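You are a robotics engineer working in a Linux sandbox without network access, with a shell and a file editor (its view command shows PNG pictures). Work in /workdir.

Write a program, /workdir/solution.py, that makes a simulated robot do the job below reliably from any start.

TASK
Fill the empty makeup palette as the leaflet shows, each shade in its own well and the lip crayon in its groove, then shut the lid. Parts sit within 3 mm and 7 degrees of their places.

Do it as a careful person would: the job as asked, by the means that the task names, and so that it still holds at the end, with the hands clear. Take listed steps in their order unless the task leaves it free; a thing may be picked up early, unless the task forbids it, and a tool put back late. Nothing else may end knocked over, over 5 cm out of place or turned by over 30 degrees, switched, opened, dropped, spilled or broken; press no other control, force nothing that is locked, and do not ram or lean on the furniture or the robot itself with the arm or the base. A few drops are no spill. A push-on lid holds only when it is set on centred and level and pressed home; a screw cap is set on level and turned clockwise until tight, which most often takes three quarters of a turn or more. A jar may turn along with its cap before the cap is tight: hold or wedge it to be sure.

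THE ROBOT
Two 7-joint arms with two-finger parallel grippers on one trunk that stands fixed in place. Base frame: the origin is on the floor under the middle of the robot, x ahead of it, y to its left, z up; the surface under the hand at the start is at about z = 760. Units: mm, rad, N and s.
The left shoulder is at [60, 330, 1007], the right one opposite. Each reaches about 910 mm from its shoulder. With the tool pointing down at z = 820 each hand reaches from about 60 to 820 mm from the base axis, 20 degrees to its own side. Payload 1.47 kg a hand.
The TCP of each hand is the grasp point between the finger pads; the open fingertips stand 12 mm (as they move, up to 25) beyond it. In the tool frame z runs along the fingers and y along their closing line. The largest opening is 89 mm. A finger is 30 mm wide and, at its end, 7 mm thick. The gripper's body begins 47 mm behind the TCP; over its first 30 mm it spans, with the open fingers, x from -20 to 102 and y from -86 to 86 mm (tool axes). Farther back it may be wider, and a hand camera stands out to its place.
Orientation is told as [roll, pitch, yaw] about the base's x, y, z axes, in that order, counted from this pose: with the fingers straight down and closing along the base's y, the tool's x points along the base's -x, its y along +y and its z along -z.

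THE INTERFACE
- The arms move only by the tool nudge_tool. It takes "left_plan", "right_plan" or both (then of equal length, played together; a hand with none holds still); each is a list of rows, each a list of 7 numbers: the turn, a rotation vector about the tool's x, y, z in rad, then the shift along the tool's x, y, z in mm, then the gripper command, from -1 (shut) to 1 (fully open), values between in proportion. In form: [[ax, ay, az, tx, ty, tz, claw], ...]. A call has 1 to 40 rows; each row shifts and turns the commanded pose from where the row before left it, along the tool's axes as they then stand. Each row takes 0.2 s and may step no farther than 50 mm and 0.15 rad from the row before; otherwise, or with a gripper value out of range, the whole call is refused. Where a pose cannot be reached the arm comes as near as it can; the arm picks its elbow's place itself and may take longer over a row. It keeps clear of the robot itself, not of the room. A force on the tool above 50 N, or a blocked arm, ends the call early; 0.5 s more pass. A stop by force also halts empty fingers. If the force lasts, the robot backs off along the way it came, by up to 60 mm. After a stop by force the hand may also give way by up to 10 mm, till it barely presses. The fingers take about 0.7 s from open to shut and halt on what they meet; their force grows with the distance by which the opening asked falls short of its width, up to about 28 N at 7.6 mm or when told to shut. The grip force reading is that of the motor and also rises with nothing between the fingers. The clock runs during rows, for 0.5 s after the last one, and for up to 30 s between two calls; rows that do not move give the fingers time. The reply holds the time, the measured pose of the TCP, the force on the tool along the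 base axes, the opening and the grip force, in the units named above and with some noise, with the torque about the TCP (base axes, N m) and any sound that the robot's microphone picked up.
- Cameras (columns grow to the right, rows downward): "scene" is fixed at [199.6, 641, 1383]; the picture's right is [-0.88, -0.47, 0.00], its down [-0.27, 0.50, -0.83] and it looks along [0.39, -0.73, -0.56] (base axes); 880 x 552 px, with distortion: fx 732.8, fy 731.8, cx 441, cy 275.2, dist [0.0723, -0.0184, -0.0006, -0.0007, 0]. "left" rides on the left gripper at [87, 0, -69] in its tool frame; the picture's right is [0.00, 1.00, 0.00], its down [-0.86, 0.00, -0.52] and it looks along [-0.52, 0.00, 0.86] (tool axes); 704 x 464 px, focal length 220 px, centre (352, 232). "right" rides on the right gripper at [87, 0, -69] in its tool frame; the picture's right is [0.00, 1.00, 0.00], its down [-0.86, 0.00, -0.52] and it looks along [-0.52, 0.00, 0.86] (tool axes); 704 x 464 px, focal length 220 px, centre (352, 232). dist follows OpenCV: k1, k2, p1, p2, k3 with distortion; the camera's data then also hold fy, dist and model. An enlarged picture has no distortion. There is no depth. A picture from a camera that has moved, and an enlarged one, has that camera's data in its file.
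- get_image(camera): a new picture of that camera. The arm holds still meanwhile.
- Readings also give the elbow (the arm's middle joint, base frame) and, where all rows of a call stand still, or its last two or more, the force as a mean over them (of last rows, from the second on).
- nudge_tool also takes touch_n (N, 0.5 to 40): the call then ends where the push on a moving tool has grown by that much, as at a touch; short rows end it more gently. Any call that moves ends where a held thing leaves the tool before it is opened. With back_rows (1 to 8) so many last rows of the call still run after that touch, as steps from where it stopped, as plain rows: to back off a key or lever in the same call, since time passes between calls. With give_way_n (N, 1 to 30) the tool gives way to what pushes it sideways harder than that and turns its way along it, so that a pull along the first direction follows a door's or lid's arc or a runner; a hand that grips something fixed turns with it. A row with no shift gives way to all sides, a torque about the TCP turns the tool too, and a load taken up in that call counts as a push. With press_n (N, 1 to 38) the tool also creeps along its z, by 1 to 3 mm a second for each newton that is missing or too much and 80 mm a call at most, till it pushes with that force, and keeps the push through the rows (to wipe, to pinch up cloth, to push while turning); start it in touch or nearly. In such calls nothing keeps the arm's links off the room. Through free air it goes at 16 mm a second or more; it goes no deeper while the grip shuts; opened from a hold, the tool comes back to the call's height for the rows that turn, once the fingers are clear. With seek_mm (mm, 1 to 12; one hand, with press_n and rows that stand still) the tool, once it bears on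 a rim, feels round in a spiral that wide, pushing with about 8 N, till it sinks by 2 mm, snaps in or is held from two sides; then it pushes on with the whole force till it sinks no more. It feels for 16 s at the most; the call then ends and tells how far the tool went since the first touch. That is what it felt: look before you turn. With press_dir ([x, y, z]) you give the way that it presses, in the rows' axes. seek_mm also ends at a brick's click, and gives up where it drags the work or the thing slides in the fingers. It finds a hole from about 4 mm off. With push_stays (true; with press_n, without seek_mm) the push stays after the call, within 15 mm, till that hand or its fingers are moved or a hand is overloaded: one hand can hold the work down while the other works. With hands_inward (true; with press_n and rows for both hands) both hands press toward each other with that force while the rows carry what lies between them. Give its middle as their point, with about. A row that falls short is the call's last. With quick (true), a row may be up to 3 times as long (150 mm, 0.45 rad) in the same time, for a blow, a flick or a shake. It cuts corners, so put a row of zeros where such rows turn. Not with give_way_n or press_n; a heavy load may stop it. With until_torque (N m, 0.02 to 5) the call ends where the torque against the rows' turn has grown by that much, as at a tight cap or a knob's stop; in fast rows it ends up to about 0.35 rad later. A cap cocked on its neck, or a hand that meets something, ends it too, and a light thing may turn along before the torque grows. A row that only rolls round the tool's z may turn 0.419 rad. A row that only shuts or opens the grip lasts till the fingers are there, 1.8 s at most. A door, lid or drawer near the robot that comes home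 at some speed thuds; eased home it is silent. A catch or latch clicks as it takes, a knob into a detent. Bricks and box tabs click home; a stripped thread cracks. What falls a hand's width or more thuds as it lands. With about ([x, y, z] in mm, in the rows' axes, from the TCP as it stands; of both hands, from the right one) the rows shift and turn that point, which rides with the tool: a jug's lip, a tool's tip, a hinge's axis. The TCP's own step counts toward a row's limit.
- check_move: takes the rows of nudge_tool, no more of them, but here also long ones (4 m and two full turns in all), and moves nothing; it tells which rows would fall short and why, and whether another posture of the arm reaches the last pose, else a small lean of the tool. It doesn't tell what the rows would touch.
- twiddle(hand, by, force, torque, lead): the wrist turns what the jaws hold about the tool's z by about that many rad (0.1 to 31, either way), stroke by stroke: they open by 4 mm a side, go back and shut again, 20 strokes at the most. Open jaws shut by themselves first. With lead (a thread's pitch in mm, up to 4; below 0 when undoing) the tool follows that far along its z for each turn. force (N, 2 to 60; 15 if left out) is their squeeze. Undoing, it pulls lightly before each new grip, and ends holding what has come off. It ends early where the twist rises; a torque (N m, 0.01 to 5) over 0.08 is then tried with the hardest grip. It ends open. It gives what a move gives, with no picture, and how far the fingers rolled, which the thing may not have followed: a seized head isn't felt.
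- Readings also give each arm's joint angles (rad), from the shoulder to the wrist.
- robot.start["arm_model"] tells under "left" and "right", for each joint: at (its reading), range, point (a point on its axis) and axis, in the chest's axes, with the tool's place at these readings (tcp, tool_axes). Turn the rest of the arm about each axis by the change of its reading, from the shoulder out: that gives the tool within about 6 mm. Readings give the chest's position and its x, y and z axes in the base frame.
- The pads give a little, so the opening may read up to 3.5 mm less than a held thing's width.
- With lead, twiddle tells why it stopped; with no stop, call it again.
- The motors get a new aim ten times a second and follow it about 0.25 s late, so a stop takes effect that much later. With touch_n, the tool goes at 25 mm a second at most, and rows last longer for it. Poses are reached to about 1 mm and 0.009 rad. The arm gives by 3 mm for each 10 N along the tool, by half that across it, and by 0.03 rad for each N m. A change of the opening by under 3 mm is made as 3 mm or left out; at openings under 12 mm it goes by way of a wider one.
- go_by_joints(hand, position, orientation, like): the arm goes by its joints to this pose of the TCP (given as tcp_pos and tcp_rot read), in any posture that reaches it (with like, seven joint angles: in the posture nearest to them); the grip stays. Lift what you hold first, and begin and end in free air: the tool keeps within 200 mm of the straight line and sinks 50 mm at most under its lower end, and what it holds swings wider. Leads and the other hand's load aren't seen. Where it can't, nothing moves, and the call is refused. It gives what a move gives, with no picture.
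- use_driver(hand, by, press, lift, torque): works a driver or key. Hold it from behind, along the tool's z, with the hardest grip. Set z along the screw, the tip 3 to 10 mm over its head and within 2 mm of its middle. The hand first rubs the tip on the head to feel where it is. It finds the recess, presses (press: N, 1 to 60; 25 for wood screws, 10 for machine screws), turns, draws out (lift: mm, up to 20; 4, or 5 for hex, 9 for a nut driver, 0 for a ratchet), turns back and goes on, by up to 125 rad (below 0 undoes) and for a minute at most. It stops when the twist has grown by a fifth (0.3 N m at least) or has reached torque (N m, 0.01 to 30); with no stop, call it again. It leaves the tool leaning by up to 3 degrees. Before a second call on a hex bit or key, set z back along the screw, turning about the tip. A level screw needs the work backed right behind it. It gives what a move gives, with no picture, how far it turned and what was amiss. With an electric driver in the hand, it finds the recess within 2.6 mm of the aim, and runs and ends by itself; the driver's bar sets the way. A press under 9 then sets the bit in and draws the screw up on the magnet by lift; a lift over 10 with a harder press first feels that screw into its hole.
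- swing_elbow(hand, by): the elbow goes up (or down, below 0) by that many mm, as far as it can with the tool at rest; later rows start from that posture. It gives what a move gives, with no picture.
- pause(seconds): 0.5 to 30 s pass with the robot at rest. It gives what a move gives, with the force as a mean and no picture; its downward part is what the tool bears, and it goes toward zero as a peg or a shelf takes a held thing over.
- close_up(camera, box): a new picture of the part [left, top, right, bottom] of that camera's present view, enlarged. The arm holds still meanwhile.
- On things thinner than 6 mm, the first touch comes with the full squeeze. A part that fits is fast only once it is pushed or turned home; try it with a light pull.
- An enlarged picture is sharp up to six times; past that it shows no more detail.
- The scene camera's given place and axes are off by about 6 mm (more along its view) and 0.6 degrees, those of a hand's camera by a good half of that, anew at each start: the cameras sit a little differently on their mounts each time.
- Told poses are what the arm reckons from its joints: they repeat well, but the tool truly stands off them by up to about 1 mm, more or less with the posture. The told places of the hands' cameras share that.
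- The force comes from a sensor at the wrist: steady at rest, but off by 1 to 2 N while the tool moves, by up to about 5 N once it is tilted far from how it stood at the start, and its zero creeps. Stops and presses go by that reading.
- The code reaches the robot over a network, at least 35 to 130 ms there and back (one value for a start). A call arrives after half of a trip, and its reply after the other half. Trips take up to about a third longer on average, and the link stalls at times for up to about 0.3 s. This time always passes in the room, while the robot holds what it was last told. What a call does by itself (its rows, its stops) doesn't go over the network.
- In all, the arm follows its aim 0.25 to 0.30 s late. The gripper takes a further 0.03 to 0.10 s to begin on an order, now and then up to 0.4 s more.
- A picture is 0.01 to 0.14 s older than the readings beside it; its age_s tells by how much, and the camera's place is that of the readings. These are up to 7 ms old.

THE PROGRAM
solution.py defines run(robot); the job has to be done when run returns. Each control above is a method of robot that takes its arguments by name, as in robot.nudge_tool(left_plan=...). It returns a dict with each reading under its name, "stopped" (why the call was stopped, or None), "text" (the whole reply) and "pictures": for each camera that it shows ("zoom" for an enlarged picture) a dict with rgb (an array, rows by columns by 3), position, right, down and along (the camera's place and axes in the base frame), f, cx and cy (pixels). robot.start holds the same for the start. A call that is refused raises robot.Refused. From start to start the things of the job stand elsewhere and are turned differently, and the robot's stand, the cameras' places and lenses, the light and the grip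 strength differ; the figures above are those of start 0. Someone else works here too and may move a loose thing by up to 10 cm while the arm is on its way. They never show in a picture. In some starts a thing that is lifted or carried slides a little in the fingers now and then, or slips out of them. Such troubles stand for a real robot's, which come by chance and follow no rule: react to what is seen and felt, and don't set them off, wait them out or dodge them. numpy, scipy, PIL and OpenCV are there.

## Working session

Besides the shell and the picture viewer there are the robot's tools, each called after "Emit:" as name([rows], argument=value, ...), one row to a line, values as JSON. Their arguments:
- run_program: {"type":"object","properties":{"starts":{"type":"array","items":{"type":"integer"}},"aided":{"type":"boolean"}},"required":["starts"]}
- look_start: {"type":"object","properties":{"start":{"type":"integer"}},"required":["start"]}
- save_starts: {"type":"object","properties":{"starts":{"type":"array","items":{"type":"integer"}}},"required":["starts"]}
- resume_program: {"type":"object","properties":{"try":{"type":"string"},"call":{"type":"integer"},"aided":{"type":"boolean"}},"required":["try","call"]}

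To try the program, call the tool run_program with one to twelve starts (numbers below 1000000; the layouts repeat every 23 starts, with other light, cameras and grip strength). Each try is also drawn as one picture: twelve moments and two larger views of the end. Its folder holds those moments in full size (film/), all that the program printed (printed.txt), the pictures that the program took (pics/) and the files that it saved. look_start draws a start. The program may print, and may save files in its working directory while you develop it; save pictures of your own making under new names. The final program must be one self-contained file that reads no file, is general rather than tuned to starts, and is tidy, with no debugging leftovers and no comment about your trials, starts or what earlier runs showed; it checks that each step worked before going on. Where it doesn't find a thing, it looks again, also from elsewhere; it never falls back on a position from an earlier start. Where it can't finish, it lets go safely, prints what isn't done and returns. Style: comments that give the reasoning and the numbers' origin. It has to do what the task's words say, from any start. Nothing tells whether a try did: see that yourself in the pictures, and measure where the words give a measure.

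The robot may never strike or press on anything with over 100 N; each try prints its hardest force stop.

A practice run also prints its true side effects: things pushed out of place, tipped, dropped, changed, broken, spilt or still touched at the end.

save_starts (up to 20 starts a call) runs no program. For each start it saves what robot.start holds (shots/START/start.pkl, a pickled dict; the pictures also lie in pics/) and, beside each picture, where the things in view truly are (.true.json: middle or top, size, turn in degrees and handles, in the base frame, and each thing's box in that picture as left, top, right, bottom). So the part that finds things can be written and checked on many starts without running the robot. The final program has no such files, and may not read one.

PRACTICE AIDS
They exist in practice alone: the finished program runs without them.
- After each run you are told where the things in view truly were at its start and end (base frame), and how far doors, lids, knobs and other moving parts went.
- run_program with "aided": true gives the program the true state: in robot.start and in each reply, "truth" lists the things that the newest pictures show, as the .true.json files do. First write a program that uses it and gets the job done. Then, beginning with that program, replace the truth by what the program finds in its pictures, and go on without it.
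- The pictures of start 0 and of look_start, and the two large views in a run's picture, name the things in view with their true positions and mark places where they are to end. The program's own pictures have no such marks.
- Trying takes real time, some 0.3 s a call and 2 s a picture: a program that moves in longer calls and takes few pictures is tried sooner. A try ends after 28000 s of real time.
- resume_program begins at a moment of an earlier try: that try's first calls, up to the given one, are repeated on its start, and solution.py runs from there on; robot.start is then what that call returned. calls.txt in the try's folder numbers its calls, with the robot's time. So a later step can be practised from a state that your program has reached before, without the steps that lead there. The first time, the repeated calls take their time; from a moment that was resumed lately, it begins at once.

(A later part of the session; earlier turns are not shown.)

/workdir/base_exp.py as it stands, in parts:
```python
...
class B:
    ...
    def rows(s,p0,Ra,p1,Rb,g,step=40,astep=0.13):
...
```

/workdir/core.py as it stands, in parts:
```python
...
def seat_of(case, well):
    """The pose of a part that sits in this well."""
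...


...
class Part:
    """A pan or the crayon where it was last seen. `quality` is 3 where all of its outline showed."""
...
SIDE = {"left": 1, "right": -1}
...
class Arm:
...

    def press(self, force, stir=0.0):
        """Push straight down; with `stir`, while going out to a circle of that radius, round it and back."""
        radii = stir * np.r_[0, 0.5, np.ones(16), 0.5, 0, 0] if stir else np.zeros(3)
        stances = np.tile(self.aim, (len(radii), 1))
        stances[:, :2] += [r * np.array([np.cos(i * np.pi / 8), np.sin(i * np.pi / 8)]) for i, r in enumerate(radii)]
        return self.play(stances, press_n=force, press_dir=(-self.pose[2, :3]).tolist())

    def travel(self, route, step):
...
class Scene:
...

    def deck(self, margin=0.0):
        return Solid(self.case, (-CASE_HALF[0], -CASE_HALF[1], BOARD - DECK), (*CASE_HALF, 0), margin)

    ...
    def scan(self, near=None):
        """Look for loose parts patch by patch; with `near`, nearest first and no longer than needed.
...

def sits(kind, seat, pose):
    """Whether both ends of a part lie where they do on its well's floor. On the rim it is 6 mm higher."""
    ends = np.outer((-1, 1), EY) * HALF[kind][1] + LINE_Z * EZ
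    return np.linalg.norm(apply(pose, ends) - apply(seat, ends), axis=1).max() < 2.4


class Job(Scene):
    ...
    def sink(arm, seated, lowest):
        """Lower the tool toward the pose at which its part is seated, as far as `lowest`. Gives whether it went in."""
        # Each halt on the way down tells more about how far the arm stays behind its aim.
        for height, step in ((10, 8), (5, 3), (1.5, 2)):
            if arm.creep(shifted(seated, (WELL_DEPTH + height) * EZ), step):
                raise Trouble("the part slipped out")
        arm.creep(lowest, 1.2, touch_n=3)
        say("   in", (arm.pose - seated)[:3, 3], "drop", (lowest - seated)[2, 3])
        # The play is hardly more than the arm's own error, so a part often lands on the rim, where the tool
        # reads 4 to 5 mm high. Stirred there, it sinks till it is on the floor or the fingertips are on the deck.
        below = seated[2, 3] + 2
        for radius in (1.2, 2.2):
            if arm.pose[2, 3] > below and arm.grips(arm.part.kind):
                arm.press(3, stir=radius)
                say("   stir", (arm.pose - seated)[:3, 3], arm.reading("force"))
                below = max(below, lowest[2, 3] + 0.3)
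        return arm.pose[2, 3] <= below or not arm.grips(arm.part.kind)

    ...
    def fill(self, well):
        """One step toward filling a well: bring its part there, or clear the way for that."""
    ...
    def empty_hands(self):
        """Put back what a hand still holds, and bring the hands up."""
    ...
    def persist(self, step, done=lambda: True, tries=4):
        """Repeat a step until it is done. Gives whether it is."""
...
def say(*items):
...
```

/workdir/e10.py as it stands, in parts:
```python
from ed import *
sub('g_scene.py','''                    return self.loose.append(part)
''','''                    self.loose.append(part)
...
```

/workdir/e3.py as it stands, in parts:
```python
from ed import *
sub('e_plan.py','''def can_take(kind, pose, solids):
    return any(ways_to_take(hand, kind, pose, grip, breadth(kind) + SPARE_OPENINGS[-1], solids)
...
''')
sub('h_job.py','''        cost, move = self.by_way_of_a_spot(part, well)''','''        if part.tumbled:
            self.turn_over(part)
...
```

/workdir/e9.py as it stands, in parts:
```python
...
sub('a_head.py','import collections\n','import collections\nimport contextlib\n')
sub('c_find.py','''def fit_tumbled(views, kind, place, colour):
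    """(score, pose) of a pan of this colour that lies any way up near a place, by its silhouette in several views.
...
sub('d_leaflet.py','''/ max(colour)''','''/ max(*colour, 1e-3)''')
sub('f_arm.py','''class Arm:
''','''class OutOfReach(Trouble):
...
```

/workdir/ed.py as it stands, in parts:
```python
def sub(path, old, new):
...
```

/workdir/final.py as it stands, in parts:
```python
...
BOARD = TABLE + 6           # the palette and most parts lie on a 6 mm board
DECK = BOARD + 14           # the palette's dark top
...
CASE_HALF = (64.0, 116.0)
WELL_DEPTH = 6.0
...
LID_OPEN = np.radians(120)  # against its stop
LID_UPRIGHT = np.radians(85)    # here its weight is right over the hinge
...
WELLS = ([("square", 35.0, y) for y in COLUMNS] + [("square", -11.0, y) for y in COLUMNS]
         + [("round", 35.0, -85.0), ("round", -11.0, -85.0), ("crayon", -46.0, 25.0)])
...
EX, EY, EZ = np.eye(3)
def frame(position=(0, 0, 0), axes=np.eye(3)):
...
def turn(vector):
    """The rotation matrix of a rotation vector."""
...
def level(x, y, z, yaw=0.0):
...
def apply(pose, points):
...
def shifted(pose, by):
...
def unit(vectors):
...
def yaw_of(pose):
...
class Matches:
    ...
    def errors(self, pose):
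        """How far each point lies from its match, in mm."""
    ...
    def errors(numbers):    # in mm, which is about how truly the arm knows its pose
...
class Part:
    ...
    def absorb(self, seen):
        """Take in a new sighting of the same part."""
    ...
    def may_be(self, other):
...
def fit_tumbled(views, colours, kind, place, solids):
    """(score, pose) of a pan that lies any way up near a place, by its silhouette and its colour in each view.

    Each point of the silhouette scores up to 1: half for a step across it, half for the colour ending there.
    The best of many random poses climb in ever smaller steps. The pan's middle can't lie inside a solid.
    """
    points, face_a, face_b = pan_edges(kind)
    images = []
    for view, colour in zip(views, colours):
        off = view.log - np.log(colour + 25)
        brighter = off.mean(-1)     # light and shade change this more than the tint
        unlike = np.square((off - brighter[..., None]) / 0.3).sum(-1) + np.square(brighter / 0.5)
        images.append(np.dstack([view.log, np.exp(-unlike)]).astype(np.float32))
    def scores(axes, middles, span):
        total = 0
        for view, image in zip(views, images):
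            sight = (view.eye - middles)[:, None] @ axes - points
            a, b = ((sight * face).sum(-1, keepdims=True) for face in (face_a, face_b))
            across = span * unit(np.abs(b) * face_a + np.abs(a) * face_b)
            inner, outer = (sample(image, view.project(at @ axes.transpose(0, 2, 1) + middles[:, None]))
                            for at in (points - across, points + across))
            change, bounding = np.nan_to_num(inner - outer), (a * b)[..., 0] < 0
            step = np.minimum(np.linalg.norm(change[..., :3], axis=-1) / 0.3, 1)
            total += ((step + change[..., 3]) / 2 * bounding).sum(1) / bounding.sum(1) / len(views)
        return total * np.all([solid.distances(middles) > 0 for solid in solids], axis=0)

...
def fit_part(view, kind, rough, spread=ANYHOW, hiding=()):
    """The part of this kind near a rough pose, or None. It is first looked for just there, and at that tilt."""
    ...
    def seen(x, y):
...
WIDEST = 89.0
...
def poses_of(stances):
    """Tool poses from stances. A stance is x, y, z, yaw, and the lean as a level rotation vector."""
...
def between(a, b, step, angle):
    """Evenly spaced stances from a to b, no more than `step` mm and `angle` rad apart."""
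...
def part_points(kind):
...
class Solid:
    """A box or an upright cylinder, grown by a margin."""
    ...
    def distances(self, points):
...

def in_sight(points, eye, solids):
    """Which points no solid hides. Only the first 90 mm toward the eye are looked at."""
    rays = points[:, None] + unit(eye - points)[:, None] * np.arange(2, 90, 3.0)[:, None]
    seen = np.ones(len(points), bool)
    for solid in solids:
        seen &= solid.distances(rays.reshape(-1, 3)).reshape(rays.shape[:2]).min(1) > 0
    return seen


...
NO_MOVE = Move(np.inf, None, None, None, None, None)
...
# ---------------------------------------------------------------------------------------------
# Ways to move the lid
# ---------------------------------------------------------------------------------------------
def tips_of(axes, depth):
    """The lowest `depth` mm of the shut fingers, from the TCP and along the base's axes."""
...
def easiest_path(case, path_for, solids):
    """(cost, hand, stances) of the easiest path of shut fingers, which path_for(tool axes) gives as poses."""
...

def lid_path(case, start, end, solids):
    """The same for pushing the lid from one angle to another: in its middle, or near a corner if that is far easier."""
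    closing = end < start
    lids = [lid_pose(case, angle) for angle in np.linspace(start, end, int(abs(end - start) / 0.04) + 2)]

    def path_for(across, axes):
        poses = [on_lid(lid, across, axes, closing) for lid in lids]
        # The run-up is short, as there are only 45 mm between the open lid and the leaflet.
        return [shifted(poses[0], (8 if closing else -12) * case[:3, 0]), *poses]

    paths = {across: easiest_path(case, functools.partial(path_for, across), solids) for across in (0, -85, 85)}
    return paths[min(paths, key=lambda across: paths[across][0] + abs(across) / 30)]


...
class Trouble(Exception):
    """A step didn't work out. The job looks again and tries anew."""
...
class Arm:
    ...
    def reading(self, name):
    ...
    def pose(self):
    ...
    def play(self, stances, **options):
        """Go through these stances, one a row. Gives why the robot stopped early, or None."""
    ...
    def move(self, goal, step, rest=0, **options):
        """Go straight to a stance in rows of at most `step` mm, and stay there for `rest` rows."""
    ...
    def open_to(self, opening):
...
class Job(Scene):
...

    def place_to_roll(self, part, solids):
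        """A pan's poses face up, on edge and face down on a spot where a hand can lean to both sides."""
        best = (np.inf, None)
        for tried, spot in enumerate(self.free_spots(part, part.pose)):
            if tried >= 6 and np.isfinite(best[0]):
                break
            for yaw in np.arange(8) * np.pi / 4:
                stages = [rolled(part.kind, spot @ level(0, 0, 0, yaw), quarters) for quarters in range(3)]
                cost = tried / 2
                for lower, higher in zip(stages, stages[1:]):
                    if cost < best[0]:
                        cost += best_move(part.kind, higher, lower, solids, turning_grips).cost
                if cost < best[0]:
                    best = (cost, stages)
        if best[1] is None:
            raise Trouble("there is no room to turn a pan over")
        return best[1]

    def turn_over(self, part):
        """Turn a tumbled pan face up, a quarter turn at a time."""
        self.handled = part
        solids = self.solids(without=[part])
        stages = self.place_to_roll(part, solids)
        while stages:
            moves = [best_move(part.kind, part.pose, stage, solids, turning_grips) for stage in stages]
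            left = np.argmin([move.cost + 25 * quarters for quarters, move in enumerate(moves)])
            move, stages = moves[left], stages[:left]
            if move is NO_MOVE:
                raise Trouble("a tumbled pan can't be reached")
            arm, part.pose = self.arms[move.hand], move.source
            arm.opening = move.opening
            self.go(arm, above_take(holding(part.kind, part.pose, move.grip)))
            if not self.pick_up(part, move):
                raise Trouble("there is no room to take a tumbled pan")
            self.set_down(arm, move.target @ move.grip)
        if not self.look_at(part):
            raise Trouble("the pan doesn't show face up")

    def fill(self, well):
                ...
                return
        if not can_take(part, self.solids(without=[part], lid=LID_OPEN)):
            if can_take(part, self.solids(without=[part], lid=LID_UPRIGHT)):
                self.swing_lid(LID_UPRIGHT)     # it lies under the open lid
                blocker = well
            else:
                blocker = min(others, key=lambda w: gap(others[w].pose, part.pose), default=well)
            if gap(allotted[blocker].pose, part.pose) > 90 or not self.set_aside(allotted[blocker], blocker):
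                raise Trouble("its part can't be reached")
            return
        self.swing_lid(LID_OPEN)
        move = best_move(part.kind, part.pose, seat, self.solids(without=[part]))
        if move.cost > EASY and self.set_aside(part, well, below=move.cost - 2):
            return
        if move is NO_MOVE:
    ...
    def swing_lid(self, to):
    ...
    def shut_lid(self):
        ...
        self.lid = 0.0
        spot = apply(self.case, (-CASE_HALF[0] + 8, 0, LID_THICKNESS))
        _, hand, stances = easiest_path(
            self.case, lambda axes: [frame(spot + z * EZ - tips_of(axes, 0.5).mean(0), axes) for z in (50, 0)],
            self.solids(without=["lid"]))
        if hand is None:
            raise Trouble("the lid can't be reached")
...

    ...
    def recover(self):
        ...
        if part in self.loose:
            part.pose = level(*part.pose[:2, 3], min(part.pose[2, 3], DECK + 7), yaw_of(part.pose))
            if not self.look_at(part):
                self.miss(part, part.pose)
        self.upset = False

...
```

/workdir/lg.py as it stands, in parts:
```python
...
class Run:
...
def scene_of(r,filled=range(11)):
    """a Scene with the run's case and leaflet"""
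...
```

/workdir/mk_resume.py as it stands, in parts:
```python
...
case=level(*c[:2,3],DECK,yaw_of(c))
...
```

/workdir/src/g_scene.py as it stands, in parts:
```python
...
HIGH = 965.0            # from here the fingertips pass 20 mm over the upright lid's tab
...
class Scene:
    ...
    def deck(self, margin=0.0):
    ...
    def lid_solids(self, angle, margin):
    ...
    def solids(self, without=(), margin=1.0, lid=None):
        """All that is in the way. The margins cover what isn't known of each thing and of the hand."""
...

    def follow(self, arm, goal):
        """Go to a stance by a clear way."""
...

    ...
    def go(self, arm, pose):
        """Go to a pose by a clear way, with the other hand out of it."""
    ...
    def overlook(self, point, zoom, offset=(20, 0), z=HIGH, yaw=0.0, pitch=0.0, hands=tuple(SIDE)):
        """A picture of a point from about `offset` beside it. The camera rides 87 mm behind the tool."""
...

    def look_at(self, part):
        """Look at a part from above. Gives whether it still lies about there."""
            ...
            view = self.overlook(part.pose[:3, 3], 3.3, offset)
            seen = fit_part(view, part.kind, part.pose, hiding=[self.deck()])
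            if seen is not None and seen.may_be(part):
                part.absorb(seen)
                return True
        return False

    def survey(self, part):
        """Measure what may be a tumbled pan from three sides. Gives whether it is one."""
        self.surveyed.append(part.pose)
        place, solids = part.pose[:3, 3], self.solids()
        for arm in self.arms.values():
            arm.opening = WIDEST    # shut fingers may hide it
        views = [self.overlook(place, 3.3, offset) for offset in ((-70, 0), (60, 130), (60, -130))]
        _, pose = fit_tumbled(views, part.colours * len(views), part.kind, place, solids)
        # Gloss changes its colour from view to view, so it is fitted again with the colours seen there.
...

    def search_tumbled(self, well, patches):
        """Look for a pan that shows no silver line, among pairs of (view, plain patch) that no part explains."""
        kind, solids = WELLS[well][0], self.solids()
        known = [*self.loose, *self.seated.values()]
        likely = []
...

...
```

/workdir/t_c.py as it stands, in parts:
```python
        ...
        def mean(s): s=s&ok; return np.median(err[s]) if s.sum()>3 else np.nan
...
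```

```bash
cd /workdir; for s in 73 70; do echo == $s; grep "DROP\|TROUBLE\|tumbled\|likely\|^well\|^lid\|round done\|not there\|roll\|by spot" runs/056_start$s/say.txt | cut -c1-200 | head -110; done
```

```text
== 73
  round done {0: 0.11, 1: 0.01, 2: 0.1, 3: 0.1, 4: 0.09, 5: 0.06, 6: 0.2, 7: 0.09, 8: 0.2, 9: 0.02, 10: 0.0} 11
well 0 [ 534.91 -305.14  773.44] [ 0.22 -0.03] True 73.9 63.4
well 1 [543.95 154.23 772.98] [0.02 0.02] True 76.8 109.7
well 2 [ 508.66 -247.65  770.02] [0.1  0.01] False 150.6 142.5
well 3 [708.57 102.16 772.17] [0.07 0.07] False 192.5 184.6
well 4 [ 693.   -280.33  773.32] [ 0.05 -0.07] False 230.9 184.6
DROP square False [ 728.3 -162.4  829. ] 0.0 249.9
TROUBLE dropped on purpose
well 4 [ 724.41 -185.72  787.01] [ 0.18 -0.04] False 238.8 266.4
well 5 [588.22  35.71 770.46] [ 0.04 -0.05] False 238.8 299.7
lid right [542.83 -80.4  911.23   0.03   0.    -0.  ] [632.23 -77.69 936.76   0.03   0.    -0.  ]
  by spot 3.62 left [584.15 134.79 773.  ]
DROP square False [586.  135.4 821.5] 0.0 341.1
TROUBLE dropped on purpose
well 5 [585.3   75.55 771.41] [ 0.04 -0.06] False 370.3 352.9
lid right [686.54 -76.87 925.58   0.03   0.04  -0.11] [601.95 -79.44 908.7    0.03   0.04  -0.11]
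  by spot 6.13 left [554.44 134.5  773.  ]
DROP square True [572.8  93.8 843.9] 0.0 411.6
TROUBLE dropped on purpose
  round done {6: 0.21, 7: 0.09, 8: 0.2, 9: 0.02, 10: 0.0} 5
  likely 5 [([643.0, 18.0, 760.0], 0.87), ([643.0, 21.0, 761.0], 0.87), ([642.0, 18.0, 762.0], 0.86), ([604.0, -3.0, 772.0], 0.84), ([647.0, -174.0, 760.0], 0.78), ([644.0, -43.0, 761.0], 0.77), ([644
  tumbled 0.47 [641.04   1.04 760.11] 97.54
  tumbled 0.54 [602.77  -2.63 774.54] 172.41
  tumbled 0.44 [ 645.1  -159.79  761.58] 96.5
  tumbled 0.47 [641.06 -26.35 761.17] 84.54
  tumbled 0.51 [641.58 -25.07 760.04] 97.12
  tumbled 0.49 [642.53 -81.04 760.45] 84.26
  tumbled 0.46 [ 643.56 -101.44  760.32] 95.67
  tumbled 0.31 [ 481.76 -112.5   804.29] 89.65
  round done {6: 0.21, 7: 0.09, 8: 0.2, 9: 0.02, 10: 0.0} 5
  likely 5 [([604.0, -2.0, 773.0], 0.88), ([867.0, -153.0, 787.0], 0.68), ([605.0, -6.0, 774.0], 0.78), ([455.0, -68.0, 760.0], 0.61), ([842.0, 195.0, 774.0], 0.6), ([451.0, 271.0, 787.0], 0.6), ([453
  tumbled 0.54 [603.44  -2.4  773.7 ] 174.25
  tumbled 0.26 [471.88 -90.22 773.78] 85.04
  tumbled 0.24 [469.34 303.4  796.49] 97.11
  tumbled 0.27 [ 467.19 -148.05  786.57] 83.74
  tumbled 0.3 [473.07  20.19 762.79] 76.65
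  tumbled 0.24 [ 472.69 -182.41  800.06] 56.18
  round done {6: 0.21, 7: 0.09, 8: 0.2, 9: 0.02, 10: 0.0} 5
  likely 5 [([643.0, -130.0, 761.0], 0.7), ([645.0, -176.0, 760.0], 0.77), ([644.0, -176.0, 766.0], 0.76), ([643.0, -132.0, 763.0], 0.64), ([643.0, -147.0, 762.0], 0.63), ([644.0, -174.0, 760.0], 0.72
  tumbled 0.42 [ 645.21 -137.6   765.69] 80.83
  tumbled 0.45 [ 645.3  -154.3   760.52] 82.88
  tumbled 0.47 [ 645.37 -160.31  760.1 ] 83.28
  tumbled 0.29 [598.96 -74.94 834.15] 25.37
  tumbled 0.29 [637.92  24.48 813.05] 75.65
  tumbled 0.39 [603.55  16.87 813.07] 67.07
  tumbled 0.35 [600.57 -10.24 791.86] 89.51
  tumbled 0.48 [643.12 -83.37 760.06] 83.62
  round done {6: 0.21, 7: 0.09, 8: 0.2, 9: 0.02, 10: 0.0} 5
  likely 5 [([643.0, 22.0, 760.0], 0.87), ([642.0, 17.0, 762.0], 0.86), ([643.0, 18.0, 761.0], 0.86), ([644.0, -54.0, 760.0], 0.78), ([644.0, -54.0, 761.0], 0.78), ([645.0, -53.0, 760.0], 0.78), ([645
  tumbled 0.47 [640.63  -2.16 767.52] 98.04
  tumbled 0.46 [642.43 -64.78 760.05] 95.97
  tumbled 0.29 [485.35 246.16 791.7 ] 91.01
  tumbled 0.45 [802.42 151.86 780.94] 119.88
  tumbled 0.48 [643.09 -87.73 761.34] 95.52
  tumbled 0.49 [602.57  -2.61 774.75] 173.7
  tumbled 0.44 [ 645.03 -155.94  760.56] 96.42
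  tumbled 0.33 [483.94 -63.37 796.18] 87.39
  round done {6: 0.21, 7: 0.08, 8: 0.2, 9: 0.02, 10: 0.0} 5
  likely 5 [([603.0, -2.0, 774.0], 0.9), ([867.0, -153.0, 788.0], 0.69), ([452.0, 289.0, 784.0], 0.56), ([455.0, 265.0, 768.0], 0.6), ([454.0, 266.0, 772.0], 0.6), ([451.0, 268.0, 783.0], 0.6), ([450.
  tumbled 0.54 [603.21  -2.28 773.41] 176.07
  tumbled 0.25 [472.04 271.7  813.42] 97.07
  tumbled 0.19 [478.79 262.6  775.93] 55.44
  tumbled 0.36 [464.42  54.79 807.92] 79.74
  tumbled 0.3 [ 468.19 -147.26  806.63] 86.55
  tumbled 0.24 [ 479.94 -196.71  791.13] 61.51
  round done {6: 0.21, 7: 0.08, 8: 0.2, 9: 0.02, 10: 0.0} 5
  likely 5 [([643.0, -130.0, 763.0], 0.64), ([614.0, -68.0, 766.0], 0.61), ([610.0, 79.0, 764.0], 0.61), ([614.0, -69.0, 766.0], 0.61), ([643.0, -143.0, 762.0], 0.7), ([611.0, -66.0, 776.0], 0.6), ([6
  tumbled 0.42 [ 644.38 -116.27  766.53] 81.21
  tumbled 0.36 [631.06 -66.47 762.18] 100.17
  tumbled 0.56 [644.02 104.25 780.03] 139.45
well 5 [644.02 104.25 780.03] [1.11 0.9 ] True 2141.6 2144.8
  roll 1 15.36 left [641.44 108.71 807.34   2.05  -0.08  -0.05] [537.97  67.65 794.85   3.93   0.68  -0.68]
TROUBLE the grip missed
well 5 [646.16 102.01 771.9 ] [-0.18  0.74] False 2203.2 2199.1
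well 6 [645.6  102.31 771.03] [0.03 0.21] False 2267.6 2264.2
  not there
  round done {7: 0.09, 8: 0.2, 9: 0.02, 10: 0.0} 4
  likely 6 [([643.0, 17.0, 761.0], 0.87), ([643.0, 20.0, 761.0], 0.87), ([642.0, 18.0, 762.0], 0.86), ([644.0, -12.0, 760.0], 0.76), ([644.0, -71.0, 761.0], 0.76), ([644.0, -69.0, 762.0], 0.75), ([488
  tumbled 0.48 [641.44  -1.87 760.67] 82.1
  tumbled 0.5 [640.93  -4.01 762.48] 82.35
  tumbled 0.49 [642.95 -69.41 760.01] 83.9
  tumbled 0.32 [490.01 -53.09 804.25] 60.69
  tumbled 0.3 [483.96 213.52 799.28] 92.59
  tumbled 0.33 [480.74  -2.49 794.41] 93.09
  tumbled 0.48 [642.21 -56.1  760.1 ] 84.12
  tumbled 0.5 [643.12 -87.65 760.87] 95.48
  round done {7: 0.08, 8: 0.2, 9: 0.02, 10: 0.0} 4
  likely 6 [([451.0, 289.0, 791.0], 0.58), ([451.0, 266.0, 784.0], 0.6), ([450.0, -166.0, 788.0], 0.6), ([449.0, 271.0, 790.0], 0.59), ([448.0, -166.0, 796.0], 0.59), ([452.0, -164.0, 780.0], 0.59), (
  tumbled 0.26 [471.14 269.44 815.06] 97.9
  tumbled 0.24 [464.69 301.23 822.46] 91.18
  tumbled 0.29 [ 464.52 -150.39  808.72] 94.44
  tumbled 0.24 [ 472.02 -179.32  800.15] 124.91
  round done {7: 0.09, 8: 0.2, 9: 0.02, 10: 0.0} 4
  likely 6 [([644.0, -147.0, 761.0], 0.64), ([605.0, 36.0, 788.0], 0.59), ([605.0, 28.0, 790.0], 0.59), ([610.0, 34.0, 772.0], 0.58), ([609.0, 23.0, 774.0], 0.58), ([643.0, -113.0, 762.0], 0.65), ([64
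  tumbled 0.46 [ 645.6  -162.67  761.03] 83.2
  tumbled 0.38 [613.12  20.84 801.91] 112.99
  tumbled 0.48 [ 644.24 -116.72  760.33] 83.35
  tumbled 0.47 [ 645.44 -153.64  761.4 ] 82.97
  tumbled 0.31 [630.43  43.56 785.49] 116.38
== 70
  round done {0: 0.18, 1: 0.1, 2: 0.11, 3: 0.07, 4: 0.11, 5: 0.03, 6: 0.09, 7: 0.17, 8: 0.14, 9: 0.09, 10: 0.0} 11
well 0 [ 772.22 -346.63  771.85] [ 0.17 -0.05] False 78.0 67.4
DROP square False [ 720.9 -237.2  831.2] 0.0 95.1
TROUBLE dropped on purpose
well 0 [ 737.72 -295.84  773.16] [ 0.15 -0.06] False 80.6 111.1
DROP square False [ 675.2 -141.9  829.4] 0.0 124.8
TROUBLE dropped on purpose
well 0 [ 709.8  -219.99  773.  ] [ 0.19 -0.03] False 80.6 139.8
well 1 [579.68  70.23 772.4 ] [ 0.09 -0.04] False 183.5 175.2
  by spot 9.31 right [ 712.21 -214.97  773.  ]
DROP square False [709.8  -5.6 880. ] 0.0 223.8
TROUBLE dropped on purpose
  round done {2: 0.11, 3: 0.07, 4: 0.11, 5: 0.03, 6: 0.09, 7: 0.17, 8: 0.14, 9: 0.09, 10: 0.0} 9
  likely 1 [([685.0, 113.0, 776.0], 0.86), ([645.0, 41.0, 761.0], 0.84), ([645.0, 42.0, 761.0], 0.84), ([640.0, -150.0, 760.0], 0.82), ([640.0, -149.0, 761.0], 0.82), ([640.0, -150.0, 761.0], 0.82), (
  tumbled 0.77 [685.18 112.94 774.01] 3.31
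well 1 [685.18 112.94 774.01] [ 0.11 -0.06] False 365.2 368.9
  roll 1 19.77 left [678.1  126.22 796.59   2.    -0.81  -0.41] [577.8  110.22 797.1    3.93  -0.43   0.43]
  roll 0 20.77 left [545.68  77.95 795.46   3.93   0.68  -0.68] [572.14 104.57 797.1    3.93  -0.43   0.43]
well 1 [562.91  93.74 772.47] [ 0.1  -0.05] False 430.3 378.0
  by spot 5.47 right [ 682.35 -215.22  773.  ]
DROP square False [ 681.4 -125.3  879.2] 0.0 481.3
TROUBLE dropped on purpose
  round done {2: 0.11, 3: 0.07, 4: 0.12, 5: 0.04, 6: 0.09, 7: 0.16, 8: 0.15, 9: 0.09, 10: 0.0} 9
  likely 1 [([667.0, -67.0, 797.0], 0.92), ([669.0, -68.0, 794.0], 0.92), ([670.0, -67.0, 792.0], 0.91), ([645.0, 40.0, 760.0], 0.85), ([645.0, 41.0, 760.0], 0.85), ([644.0, 41.0, 762.0], 0.84), ([641
  tumbled 0.79 [668.74 -68.49 794.8 ] 89.54
well 1 [668.74 -68.49 794.8 ] [ 0.12 -0.09] False 595.8 598.8
TROUBLE its part can't be reached
  round done {2: 0.11, 3: 0.07, 4: 0.12, 5: 0.04, 6: 0.09, 7: 0.16, 8: 0.14, 9: 0.09, 10: 0.0} 9
  likely 1 [([645.0, 41.0, 761.0], 0.85), ([645.0, 40.0, 760.0], 0.85), ([644.0, 40.0, 762.0], 0.84), ([640.0, -153.0, 761.0], 0.83), ([640.0, -150.0, 761.0], 0.83), ([669.0, -68.0, 794.0], 0.92), ([6
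  tumbled 0.46 [641.43   7.04 760.03] 98.07
  tumbled 0.41 [ 639.12 -134.01  761.99] 96.53
  tumbled 0.78 [668.68 -68.18 794.31] 89.01
well 1 [668.68 -68.18 794.31] [ 0.12 -0.05] False 733.9 736.9
TROUBLE its part can't be reached
  round done {2: 0.11, 3: 0.07, 4: 0.12, 5: 0.04, 6: 0.09, 7: 0.16, 8: 0.15, 9: 0.09, 10: 0.0} 9
  likely 1 [([642.0, -71.0, 764.0], 0.78), ([644.0, -44.0, 760.0], 0.77), ([644.0, -37.0, 760.0], 0.77), ([643.0, -42.0, 761.0], 0.77), ([730.0, -19.0, 766.0], 0.77), ([643.0, -26.0, 762.0], 0.77), ([
  tumbled 0.43 [640.68 -62.24 760.2 ] 82.02
  tumbled 0.44 [640.36 -67.71 761.18] 97.8
  tumbled 0.46 [722.38 -18.3  781.78] 41.27
  tumbled 0.49 [640.84 -42.75 760.78] 98.18
  tumbled 0.44 [682.28 -17.77 765.89] 53.49
  tumbled 0.45 [641.16   5.74 761.35] 97.96
  tumbled 0.42 [ 639.02 -130.29  761.44] 84.26
  tumbled 0.43 [ 639.07 -123.53  767.99] 83.31
  round done {2: 0.11, 3: 0.07, 4: 0.13, 5: 0.04, 6: 0.09, 7: 0.16, 8: 0.14, 9: 0.09, 10: 0.0} 9
  likely 1 [([721.0, -58.0, 780.0], 0.72), ([794.0, 203.0, 800.0], 0.69), ([846.0, -180.0, 778.0], 0.67), ([808.0, 329.0, 785.0], 0.67), ([720.0, -144.0, 782.0], 0.67), ([729.0, -105.0, 765.0], 0.66),
  tumbled 0.45 [720.81 -59.36 783.8 ] 39.67
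  tumbled 0.46 [800.79 176.49 785.54] 66.36
  tumbled 0.44 [820.02 335.65 766.2 ] 65.63
  tumbled 0.45 [ 728.97 -142.47  765.58] 31.73
  tumbled 0.44 [ 728.06 -102.27  765.69] 40.33
  tumbled 0.48 [ 680.11 -154.41  760.72] 113.68
  round done {2: 0.11, 3: 0.07, 4: 0.13, 5: 0.04, 6: 0.09, 7: 0.16, 8: 0.14, 9: 0.09, 10: 0.0} 9
  likely 1 [([484.0, -189.0, 768.0], 0.73), ([486.0, -191.0, 777.0], 0.73), ([486.0, -210.0, 778.0], 0.73), ([682.0, -98.0, 763.0], 0.73), ([487.0, -188.0, 786.0], 0.72), ([836.0, 194.0, 763.0], 0.7),
  tumbled 0.29 [ 466.92 -171.21  774.19] 90.99
  tumbled 0.25 [ 472.98 -203.95  770.24] 91.15
  tumbled 0.41 [679.24 -94.91 760.01] 82.69
  tumbled 0.49 [838.79 186.1  760.69] 124.61
  tumbled 0.5 [656.15  40.98 785.03] 85.55
  tumbled 0.5 [803.85 148.71 777.82] 120.91
  tumbled 0.44 [728.36 -15.94 765.93] 134.24
  tumbled 0.45 [816.81 134.11 800.55] 106.74
  round done {2: 0.11, 3: 0.07, 4: 0.13, 5: 0.04, 6: 0.09, 7: 0.16, 8: 0.14, 9: 0.09, 10: 0.0} 9
  likely 1 [([669.0, -68.0, 794.0], 0.92), ([670.0, -67.0, 792.0], 0.92), ([643.0, -73.0, 761.0], 0.79), ([487.0, 230.0, 784.0], 0.68), ([643.0, -42.0, 761.0], 0.78), ([487.0, -99.0, 781.0], 0.68), ([
  tumbled 0.81 [668.65 -68.26 794.67] 89.03
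well 1 [668.65 -68.26 794.67] [ 0.11 -0.04] False 1529.8 1537.6
TROUBLE its part can't be reached
  round done {2: 0.11, 3: 0.07, 4: 0.13, 5: 0.04, 6: 0.09, 7: 0.16, 8: 0.15, 9: 0.09, 10: 0.0} 9
  likely 1 [([644.0, -3.0, 760.0], 0.76), ([643.0, -72.0, 760.0], 0.79), ([487.0, -99.0, 783.0], 0.68), ([644.0, -19.0, 760.0], 0.78), ([788.0, -126.0, 782.0], 0.68), ([487.0, 231.0, 777.0], 0.67), ([
  tumbled 0.47 [640.3  -40.34 765.82] 81.96
  tumbled 0.44 [640.8  -49.55 760.53] 81.15
  tumbled 0.28 [484.02 -90.17 776.27] 89.35
  tumbled 0.49 [640.63 -47.87 760.75] 82.02
  tumbled 0.53 [ 794.77 -123.67  765.57] 123.69
  tumbled 0.28 [481.48 215.19 805.46] 95.82
  tumbled 0.3 [483.99  92.88 795.04] 80.5
  tumbled 0.53 [790.13 -84.18 771.94] 52.02
  round done {2: 0.11, 3: 0.07, 4: 0.13, 5: 0.04, 6: 0.09, 7: 0.16, 8: 0.15, 9: 0.09, 10: 0.0} 9
  likely 1 [([806.0, 212.0, 793.0], 0.66), ([778.0, -81.0, 789.0], 0.66), ([865.0, -79.0, 777.0], 0.65), ([871.0, -80.0, 771.0], 0.64), ([678.0, -17.0, 781.0], 0.74), ([793.0, -146.0, 768.0], 0.64), (
  tumbled 0.4 [806.04 195.7  781.23] 75.22
  tumbled 0.54 [791.46 -77.97 769.19] 52.69
  tumbled 0.45 [676.74 -17.29 781.66] 140.23
  tumbled 0.52 [ 793.78 -137.61  766.96] 57.53
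  tumbled 0.38 [ 745.13 -157.54  789.35] 57.85
  tumbled 0.52 [ 790.79 -103.59  770.04] 128.62
  round done {2: 0.11, 3: 0.07, 4: 0.13, 5: 0.04, 6: 0.09, 7: 0.16, 8: 0.15, 9: 0.09, 10: 0.0} 9
  likely 1 [([638.0, -115.0, 769.0], 0.72), ([638.0, -120.0, 771.0], 0.72), ([485.0, -189.0, 768.0], 0.77), ([637.0, -124.0, 770.0], 0.65), ([607.0, -31.0, 782.0], 0.63), ([606.0, -32.0, 786.0], 0.63)
  tumbled 0.42 [ 639.68 -137.24  762.44] 98.52
  tumbled 0.3 [ 470.71 -210.74  778.87] 86.56
  tumbled 0.38 [629.21 -33.42 761.98] 101.14
  tumbled 0.44 [ 698.1  -150.46  785.15] 97.44
  tumbled 0.29 [623.89  69.92 838.11] 59.11
  tumbled 0.27 [ 469.51 -199.08  769.39] 93.02
  tumbled 0.34 [ 625.58 -128.62  769.89] 101.12
  tumbled 0.46 [722.68  30.32 780.04] 136.14
  round done {2: 0.11, 3: 0.07, 4: 0.13, 5: 0.04, 6: 0.09, 7: 0.16, 8: 0.15, 9: 0.09, 10: 0.0} 9
  likely 1 [([643.0, -43.0, 761.0], 0.79), ([645.0, 40.0, 761.0], 0.85), ([645.0, 40.0, 760.0], 0.85), ([645.0, 41.0, 761.0], 0.84), ([641.0, -89.0, 760.0], 0.74), ([642.0, -51.0, 760.0], 0.74), ([486
  tumbled 0.45 [640.76 -48.68 760.2 ] 82.0
  tumbled 0.45 [641.14  19.67 763.7 ] 82.93
  tumbled 0.42 [640.82 -59.45 761.88] 81.06
  tumbled 0.3 [483.   -16.14 796.16] 76.22
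  tumbled 0.4 [ 639.03 -138.51  765.06] 85.34
  tumbled 0.8 [668.62 -68.28 794.42] 88.86
well 2 [ 541.57 -282.03  771.44] [ 0.11 -0.02] False 2832.8 2840.6
TROUBLE a tumbled pan can't be reached
  round done {2: 0.11, 3: 0.07, 4: 0.13, 5: 0.04, 6: 0.09, 7: 0.16, 8: 0.15, 9: 0.09, 10: 0.0} 9
  likely 1 [([837.0, 189.0, 761.0], 0.72), ([683.0, -100.0, 765.0], 0.7), ([485.0, -37.0, 791.0], 0.6), ([651.0, -139.0, 793.0], 0.59), ([643.0, -73.0, 761.0], 0.79), ([490.0, -140.0, 762.0], 0.59), (
  tumbled 0.49 [836.46 172.27 760.14] 126.03
  tumbled 0.42 [ 681.8  -101.19  765.83] 51.92
  tumbled 0.33 [476.94 -11.16 806.28] 92.17
```

```bash
cd /workdir && cat > e11.py <<'EOF'
from ed import *
sub('c_find.py',"The best of many random poses climb in ever smaller steps. The pan's middle can't lie inside a solid.",
 "The best of many random poses climb in ever smaller steps. A pan's middle keeps 7 mm from every solid,\n    of which 3 mm are left for errors.")
sub('c_find.py',"solid.distances(middles) > 0 for","solid.distances(middles) > 4 for")
sub('e_plan.py','''def in_sight(points, eye, solids):
    """Which points no solid hides. Only the first 90 mm toward the eye are looked at."""
    rays = points[:, None] + unit(eye - points)[:, None] * np.arange(2, 90, 3.0)[:, None]
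''','''def in_sight(points, eye, solids, reach=90):
    """Which points no solid hides. Only the first `reach` mm toward the eye are looked at."""
    rays = points[:, None] + unit(eye - points)[:, None] * np.arange(2, reach, 3.0)[:, None]
''')
sub('g_scene.py','''    def follow(self, arm, goal):''','''    def bodies(self, without=()):
        """What a loose part can't lie in. The palette reaches only up to its wells' floor."""
        table, _, *others = self.solids(without, margin=0)
        return [table, Solid(self.case, (-CASE_HALF[0], -CASE_HALF[1], BOARD - DECK), (*CASE_HALF, -WELL_DEPTH)), *others]

    def follow(self, arm, goal):''')
sub('g_scene.py','''    def look_at(self, part):''','''    def recognise(self, part, seen):
        """Take a sighting for this part, unless it is of another shade or shows another part. Gives whether it is."""
        others = [other for other in (*self.loose, *self.seated.values()) if other is not part]
        if seen is None or not seen.may_be(part) or any(np.linalg.norm((seen.pose - o.pose)[:3, 3]) < 10 for o in others):
            return False
        part.absorb(seen)
        return True

    def look_at(self, part):''')
sub('g_scene.py','''            seen = fit_part(view, part.kind, part.pose, hiding=[self.deck()])
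            if seen is not None and seen.may_be(part):
                part.absorb(seen)
                return True
''','''            if self.recognise(part, fit_part(view, part.kind, part.pose, hiding=[self.deck()])):
                return True
''')
sub('h_job.py','''        if seen is not None and seen.may_be(part):
            part.absorb(seen)
            # Depth''','''        if self.recognise(part, seen):
            # Depth''')
sub('g_scene.py','''        place, solids = part.pose[:3, 3], self.solids()
        for arm in self.arms.values():
            arm.opening = WIDEST    # shut fingers may hide it
        views = [self.overlook(place, 3.3, offset) for offset in ((-70, 0), (60, 130), (60, -130))]
''','''        place, solids = part.pose[:3, 3], self.bodies(without=[part])
        for arm in self.arms.values():
            arm.opening = WIDEST    # shut fingers may hide it

        def hidden(offset):
            eye = apply(poses_of([*place[:2] + offset, HIGH, 0, 0, 0])[0], self.arms["left"].camera[:3, 3])
            return not in_sight(place[None], eye, self.lid_solids(self.lid, 12), 180)[0]

        offsets = sorted(((-70, 0), (60, 130), (60, -130), (-70, 130), (-70, -130)), key=hidden)[:3]
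        views = [self.overlook(place, 3.3, offset) for offset in offsets]
''')
sub('g_scene.py','''        kind, solids = WELLS[well][0], self.solids()
''','''        kind, solids = WELLS[well][0], self.bodies()
''')
sub('h_job.py','''            part.pose = level(*part.pose[:2, 3], min(part.pose[2, 3], DECK + 7), yaw_of(part.pose))
            if not self.look_at(part):
''','''            tumbled = part.tumbled
            part.pose = level(*part.pose[:2, 3], min(part.pose[2, 3], DECK + 7), yaw_of(part.pose))
            if not self.look_at(part) and not (tumbled and self.survey(part)):
''')
sub('h_job.py','''    def place_to_roll(self, part, solids):''','''    def drag(self, part):
        """Draw a part that no grip reaches toward free room, with shut fingers on its top. One on edge may fall over."""
        points = apply(part.pose, part_points(part.kind))
        top = points[points[:, 2] > points[:, 2].max() - 2].mean(0)
        bodies = self.bodies(without=[part])
        ways = sorted((turn(i * np.pi / 4 * EZ) @ self.case[:3, 0] * 30 for i in range(8)),
                      key=lambda way: sum(1 / max(body.distances(points + way).min(), 1) for body in bodies))
        for way, lid in itertools.product(ways[:4], (LID_OPEN, LID_UPRIGHT)):
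            _, hand, stances = fingertip_path(self.case, [top + 15 * EZ, top - 3 * EZ, top + way, top + way + 15 * EZ],
                                              self.solids(without=[part], lid=lid))
            if hand is not None:
                break
        else:
            raise Trouble("a part can't be reached")
        say("  drag", top, way, hand, stances[1], np.degrees(lid))
        self.swing_lid(lid)
        arm, self.handled, self.upset = self.arms[hand], part, True
        arm.open_to(0)
        self.go(arm, poses_of(stances[0])[0])
        arm.move(stances[1], 2, touch_n=3)
        arm.play(between(arm.aim, arm.aim + np.r_[way, 0, 0, 0], 3, 1), press_n=3, press_dir=(-arm.pose[2, :3]).tolist())
        say("  dragged", arm.pose[:3, 3] - stances[2][:3], arm.reading("force"))
        arm.move(stances[3], 10)
        part.pose = shifted(part.pose, way)

    def place_to_roll(self, part, solids):''')
sub('h_job.py','''            if move is NO_MOVE:
                raise Trouble("a tumbled pan can't be reached")
''','''            if move is NO_MOVE:
                self.drag(part)
                return
''')
sub('h_job.py','''                raise Trouble("its part can't be reached")
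''','''                self.drag(part)
''')
sub('h_job.py','''        _, hand, stances = easiest_path(
            self.case, lambda axes: [frame(spot + z * EZ - tips_of(axes, 0.5).mean(0), axes) for z in (50, 0)],
            self.solids(without=["lid"]))
''','''        _, hand, stances = fingertip_path(self.case, [spot + 50 * EZ, spot], self.solids(without=["lid"]))
''')
sub('e_plan.py','''def lid_path(case''','''def fingertip_path(case, places, solids):
    """The same for bringing the fingertips to these places."""
    return easiest_path(case, lambda axes: [frame(at - tips_of(axes, 0.5).mean(0), axes) for at in places], solids)


def lid_path(case''')
sub('e_plan.py','# Ways to move the lid','# Ways to push with shut fingers')
EOF
python3 e11.py && ./build.sh && python3 names.py; ./final.sh; awk 'length>120 {print FILENAME": "FNR": "length": "$0}' final.py; cat mk_resume.py | head -30; grep -n "DROP" runs/056_start70/say.txt runs/056_start73/say.txt; awk '$2>=478 && $2<=490' runs/056_start70/calls.txt;  awk '$2>=408 && $2<=420' runs/056_start73/calls.txt
```

```text
unused []
final.py: 1397: 122:         return [table, Solid(self.case, (-CASE_HALF[0], -CASE_HALF[1], BOARD - DECK), (*CASE_HALF, -WELL_DEPTH)), *others]
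final.py: 1556: 122:         if seen is None or not seen.may_be(part) or any(np.linalg.norm((seen.pose - o.pose)[:3, 3]) < 10 for o in others):
final.py: 1879: 121:         """Draw a part that no grip reaches toward free room, with shut fingers on its top. One on edge may fall over."""
final.py: 1897: 121:         arm.play(between(arm.aim, arm.aim + np.r_[way, 0, 0, 0], 3, 1), press_n=3, press_dir=(-arm.pose[2, :3]).tolist())
"""solution.py that only shuts the lid, for resuming a run after its inspection"""
import sys
from lg import *
r=Run(sys.argv[1]); sc=scene_of(r); extra=sys.argv[2] if len(sys.argv)>2 else ''
c=[e for e in r.log if e['what']=='case' and e['result'] is not None and e['by'].startswith('track')][-1]['result']
case=level(*c[:2,3],DECK,yaw_of(c))
mounts={x['view']['hand']:x['view']['mount'].tolist() for x in r.log if x['view']}
src=open('core.py').read()
if 'corner' in extra: src=src.replace('for across in (0, -85, 85)','for across in (-85, 85)')
if 'middle' in extra: src=src.replace('for across in (0, -85, 85)','for across in (0,)')
open('solution.py','w').write(src+f'''

def _run(robot):
    pics = {{}}
    for h in SIDE:
        got = robot.get_image(camera=h); pics.update(got["pictures"])
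    class R:
        start = dict(robot.pause(seconds=0.5), pictures=pics)
        def __getattr__(s, k): return getattr(robot, k)
    job = Job(R()); job.case = np.array({case.tolist()}); job.leaflet = np.array({sc.leaflet.tolist()})
    job.shades = []; job.seated = {{w: None for w in range(11)}}
    for h, m in {mounts}.items():
        job.arms[h].mount = np.array(m); job.arms[h].opening = job.arms[h].width
    {"job.lid = 0.0" if "nolid" in extra else ""}
    print(job.persist(job.shut_lid)); job.persist(job.withdraw)
    print(open("say.txt").read())
''')
import re
calls=[l.split() for l in open(r.dir+'/calls.txt')]
print(r.dir,[c[0] for c in calls if c[-1]=='close_up'][-3:])
runs/056_start70/say.txt:9:DROP square False [ 720.9 -237.2  831.2] 0.0 95.1
runs/056_start70/say.txt:15:DROP square False [ 675.2 -141.9  829.4] 0.0 124.8
runs/056_start70/say.txt:31:DROP square False [709.8  -5.6 880. ] 0.0 223.8
runs/056_start70/say.txt:47:DROP square False [ 681.4 -125.3  879.2] 0.0 481.3
runs/056_start73/say.txt:45:DROP square False [ 728.3 -162.4  829. ] 0.0 249.9
runs/056_start73/say.txt:63:DROP square False [586.  135.4 821.5] 0.0 341.1
runs/056_start73/say.txt:73:DROP square True [572.8  93.8 843.9] 0.0 411.6
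281 479.9 s nudge_tool
282 481.3 s nudge_tool
283 484.9 s nudge_tool
284 485.0 s close_up
285 486.9 s nudge_tool
286 486.9 s close_up
287 488.6 s nudge_tool
288 488.6 s close_up
260 408.9 s nudge_tool
261 410.2 s nudge_tool
262 411.6 s nudge_tool
263 413.0 s swing_elbow
264 416.0 s nudge_tool
265 419.2 s nudge_tool
266 419.2 s close_up
```

```bash
cd /workdir && cat > e12.py <<'EOF'
from ed import *
sub('g_scene.py','''        return [table, Solid(self.case, (-CASE_HALF[0], -CASE_HALF[1], BOARD - DECK), (*CASE_HALF, -WELL_DEPTH)), *others]
''','''        return [table, self.deck(top=-WELL_DEPTH), *others]
''')
sub('g_scene.py','''    def deck(self, margin=0.0):
        return Solid(self.case, (-CASE_HALF[0], -CASE_HALF[1], BOARD - DECK), (*CASE_HALF, 0), margin)''','''    def deck(self, margin=0.0, top=0.0):
        return Solid(self.case, (-CASE_HALF[0], -CASE_HALF[1], BOARD - DECK), (*CASE_HALF, top), margin)''')
sub('g_scene.py','''        others = [other for other in (*self.loose, *self.seated.values()) if other is not part]
        if seen is None or not seen.may_be(part) or any(np.linalg.norm((seen.pose - o.pose)[:3, 3]) < 10 for o in others):
''','''        others = [other.pose[:3, 3] for other in (*self.loose, *self.seated.values()) if other is not part]
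        if seen is None or not seen.may_be(part) or any(np.linalg.norm(seen.pose[:3, 3] - at) < 10 for at in others):
''')
sub('h_job.py','"""Draw a part that no grip reaches toward free room, with shut fingers on its top. One on edge may fall over."""','"""Draw a part that no grip reaches toward free room, with shut fingers on its top. It may fall over."""')
sub('h_job.py','''        arm.play(between(arm.aim, arm.aim + np.r_[way, 0, 0, 0], 3, 1), press_n=3, press_dir=(-arm.pose[2, :3]).tolist())
''','''        arm.press(3, np.linspace((0, 0), way[:2], 11))
''')
sub('f_arm.py','''    def press(self, force, stir=0.0):
        """Push straight down; with `stir`, while going out to a circle of that radius, round it and back."""
        radii = stir * np.r_[0, 0.5, np.ones(16), 0.5, 0, 0] if stir else np.zeros(3)
        stances = np.tile(self.aim, (len(radii), 1))
        stances[:, :2] += [r * np.array([np.cos(i * np.pi / 8), np.sin(i * np.pi / 8)]) for i, r in enumerate(radii)]
        return self.play(stances, press_n=force, press_dir=(-self.pose[2, :3]).tolist())
''','''    def press(self, force, offsets):
        """Push straight down while going through these level offsets, one a row."""
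        stances = np.tile(self.aim, (len(offsets), 1))
        stances[:, :2] += offsets
        return self.play(stances, press_n=force, press_dir=(-self.pose[2, :3]).tolist())
''')
sub('h_job.py','arm.press(3, stir=radius)','arm.press(3, radius * STIR)')
sub('h_job.py','''

def sits(kind''','''# Out to a circle of radius 1, round it and back, in rows.
STIR = np.array([(r * np.cos(i * np.pi / 8), r * np.sin(i * np.pi / 8)) for i, r in enumerate([0, 0.5, *[1] * 16, 0.5, 0, 0])])


def sits(kind''') if False else None
sub('h_job.py','''

def sits(kind''','''# The rows of a stir: out to a circle of radius 1, round it and back.
STIR = np.array([r * turn(i * np.pi / 8 * EZ)[:2, 0] for i, r in enumerate([0, 0.5, *[1] * 16, 0.5, 0, 0])])


def sits(kind''')
EOF
python3 e12.py && ./build.sh && grep -n "\.press(" src/*.py; python3 names.py; ./final.sh; awk 'length>120 {print FILENAME": "FNR": "length": "$0}' final.py
cat > mk_res2.py <<'EOF'
"""solution.py that goes on with the job from the middle of a run: run prefix, seated wells"""
import sys
from lg import *
r=Run(sys.argv[1]); sc=scene_of(r); seated=eval(sys.argv[2]); stop=int(sys.argv[3])
mounts={x['view']['hand']:x['view']['mount'].tolist() for x in r.log if x['view']}
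open('solution.py','w').write(open('core.py').read()+f'''

def _run(robot):
    pics = {{}}
    for h in SIDE:
        got = robot.get_image(camera=h); pics.update(got["pictures"])
    class R:
        start = dict(robot.pause(seconds=0.5), pictures=pics)
        def __getattr__(s, k): return getattr(robot, k)
    job = Job(R()); job.case = np.array({sc.case.tolist()}); job.leaflet = np.array({sc.leaflet.tolist()})
    job.seated = {{w: Part(WELLS[w][0], seat_of(job.case, w), np.full(3, 255.), 3) for w in {seated}}}
    for h, m in {mounts}.items():
        job.arms[h].mount = np.array(m); job.arms[h].opening = job.arms[h].width
    job.empty_hands()
    t0, overlook = R.start["time"], job.overlook
    def capped(*a, **k):
        if max(arm.reply["time"] for arm in job.arms.values()) > t0 + 1200: raise SystemExit
        return overlook(*a, **k)
    job.overlook = capped
    for step in (job.find_case, job.read_leaflet, job.find_lid, lambda: job.scan(job.case[:3, 3])):
        job.persist(step)
    print(job.persist(lambda: {stop} in job.seated or job.fill({stop}), lambda: {stop} in job.seated, tries=8))
''')
EOF
python3 mk_res2.py 056_start70 "[0]" 1 && python3 -m py_compile solution.py; sed -n '/^EASY/,/^def sits/p' src/h_job.py
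```

```text
src/h_job.py:115:                arm.press(3, radius * STIR)
src/h_job.py:258:        arm.press(3, np.linspace((0, 0), way[:2], 11))
unused []
EASY = 6.0      # a move that costs more is compared with going by way of a spot on the board
# The rows of a stir: out to a circle of radius 1, round it and back.
STIR = np.array([r * turn(i * np.pi / 8 * EZ)[:2, 0] for i, r in enumerate([0, 0.5, *[1] * 16, 0.5, 0, 0])])


def sits(kind, seat, pose):
```

Emit:
resume_program(try="runs/056_start70", call=282, aided=true)

```text
start 70: the program ran to its end; ended at 1054 s after 322 calls; force stops 0; side effects: none; picture: runs/057_start70/film.png
truly, at the start (base frame, mm): refill case middle [712.0, -55.0, 773.0], turned 89.0 degrees; eyeshadow refill middle [773.0, -347.0, 771.0], turned -54.0 degrees; eyeshadow refill middle [579.0, 70.0, 773.0], turned 146.0 degrees; eyeshadow refill middle [541.0, -282.0, 773.0], turned 40.0 degrees; eyeshadow refill middle [600.0, 220.0, 767.0], turned -74.0 degrees; eyeshadow refill middle [597.0, -344.0, 772.0], turned -149.0 degrees; eyeshadow refill middle [567.0, 154.0, 773.0], turned -117.0 degrees; eyeshadow refill middle [667.0, 142.0, 773.0], turned 88.0 degrees; eyeshadow refill middle [543.0, -218.0, 773.0], turned -49.0 degrees; blush refill middle [719.0, 168.0, 773.0], turned -11.0 degrees; blush refill middle [621.0, -273.0, 773.0], turned -76.0 degrees; lip crayon middle [525.0, -37.0, 773.0], turned -75.0 degrees; refill case lid middle [603.0, -53.0, 833.0], turned to 120.0 degrees (shut 0.0, open 120.0); project board middle [652.0, -70.0, 765.0], turned -90.0 degrees
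truly, at the end (base frame, mm): refill case middle [712.0, -55.0, 773.0], turned 89.0 degrees; eyeshadow refill middle [676.0, -143.0, 781.0], turned -1.0 degrees; eyeshadow refill middle [677.0, -101.0, 781.0], turned 89.0 degrees; eyeshadow refill middle [541.0, -282.0, 773.0], turned 40.0 degrees; eyeshadow refill middle [600.0, 220.0, 767.0], turned -74.0 degrees; eyeshadow refill middle [567.0, 154.0, 773.0], turned -117.0 degrees; eyeshadow refill middle [666.0, 148.0, 773.0], turned 84.0 degrees; eyeshadow refill middle [543.0, -218.0, 773.0], turned -49.0 degrees; blush refill middle [719.0, 168.0, 773.0], turned -11.0 degrees; lip crayon middle [525.0, -37.0, 773.0], turned -75.0 degrees; refill case lid middle [604.0, -54.0, 833.0], turned to 120.0 degrees (shut 0.0, open 120.0); palette leaflet middle [900.0, 5.0, 893.0], turned -90.0 degrees; project board middle [652.0, -70.0, 765.0], turned -90.0 degrees; bangle middle [677.0, 310.0, 765.0], turned -89.0 degrees; brush washing bowl middle [867.0, 318.0, 789.0], turned 10.0 degrees; pedestal dish middle [1080.0, 85.0, 807.0], turned -90.0 degrees
truly, parts that move: refill case lid turns from 0 (shut) to 120 (open) degrees: 120 at the start, 120 to 120 on the way, 120 at the end; mirror light knob turns from 0 (shut) to 120 (open) degrees: 0 at the start, 0 to 0 on the way, 0 at the end; mirror head turns from 0 (shut) to 180 (open) degrees: 0 at the start, 0 to 0 on the way, 0 at the end
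True
```

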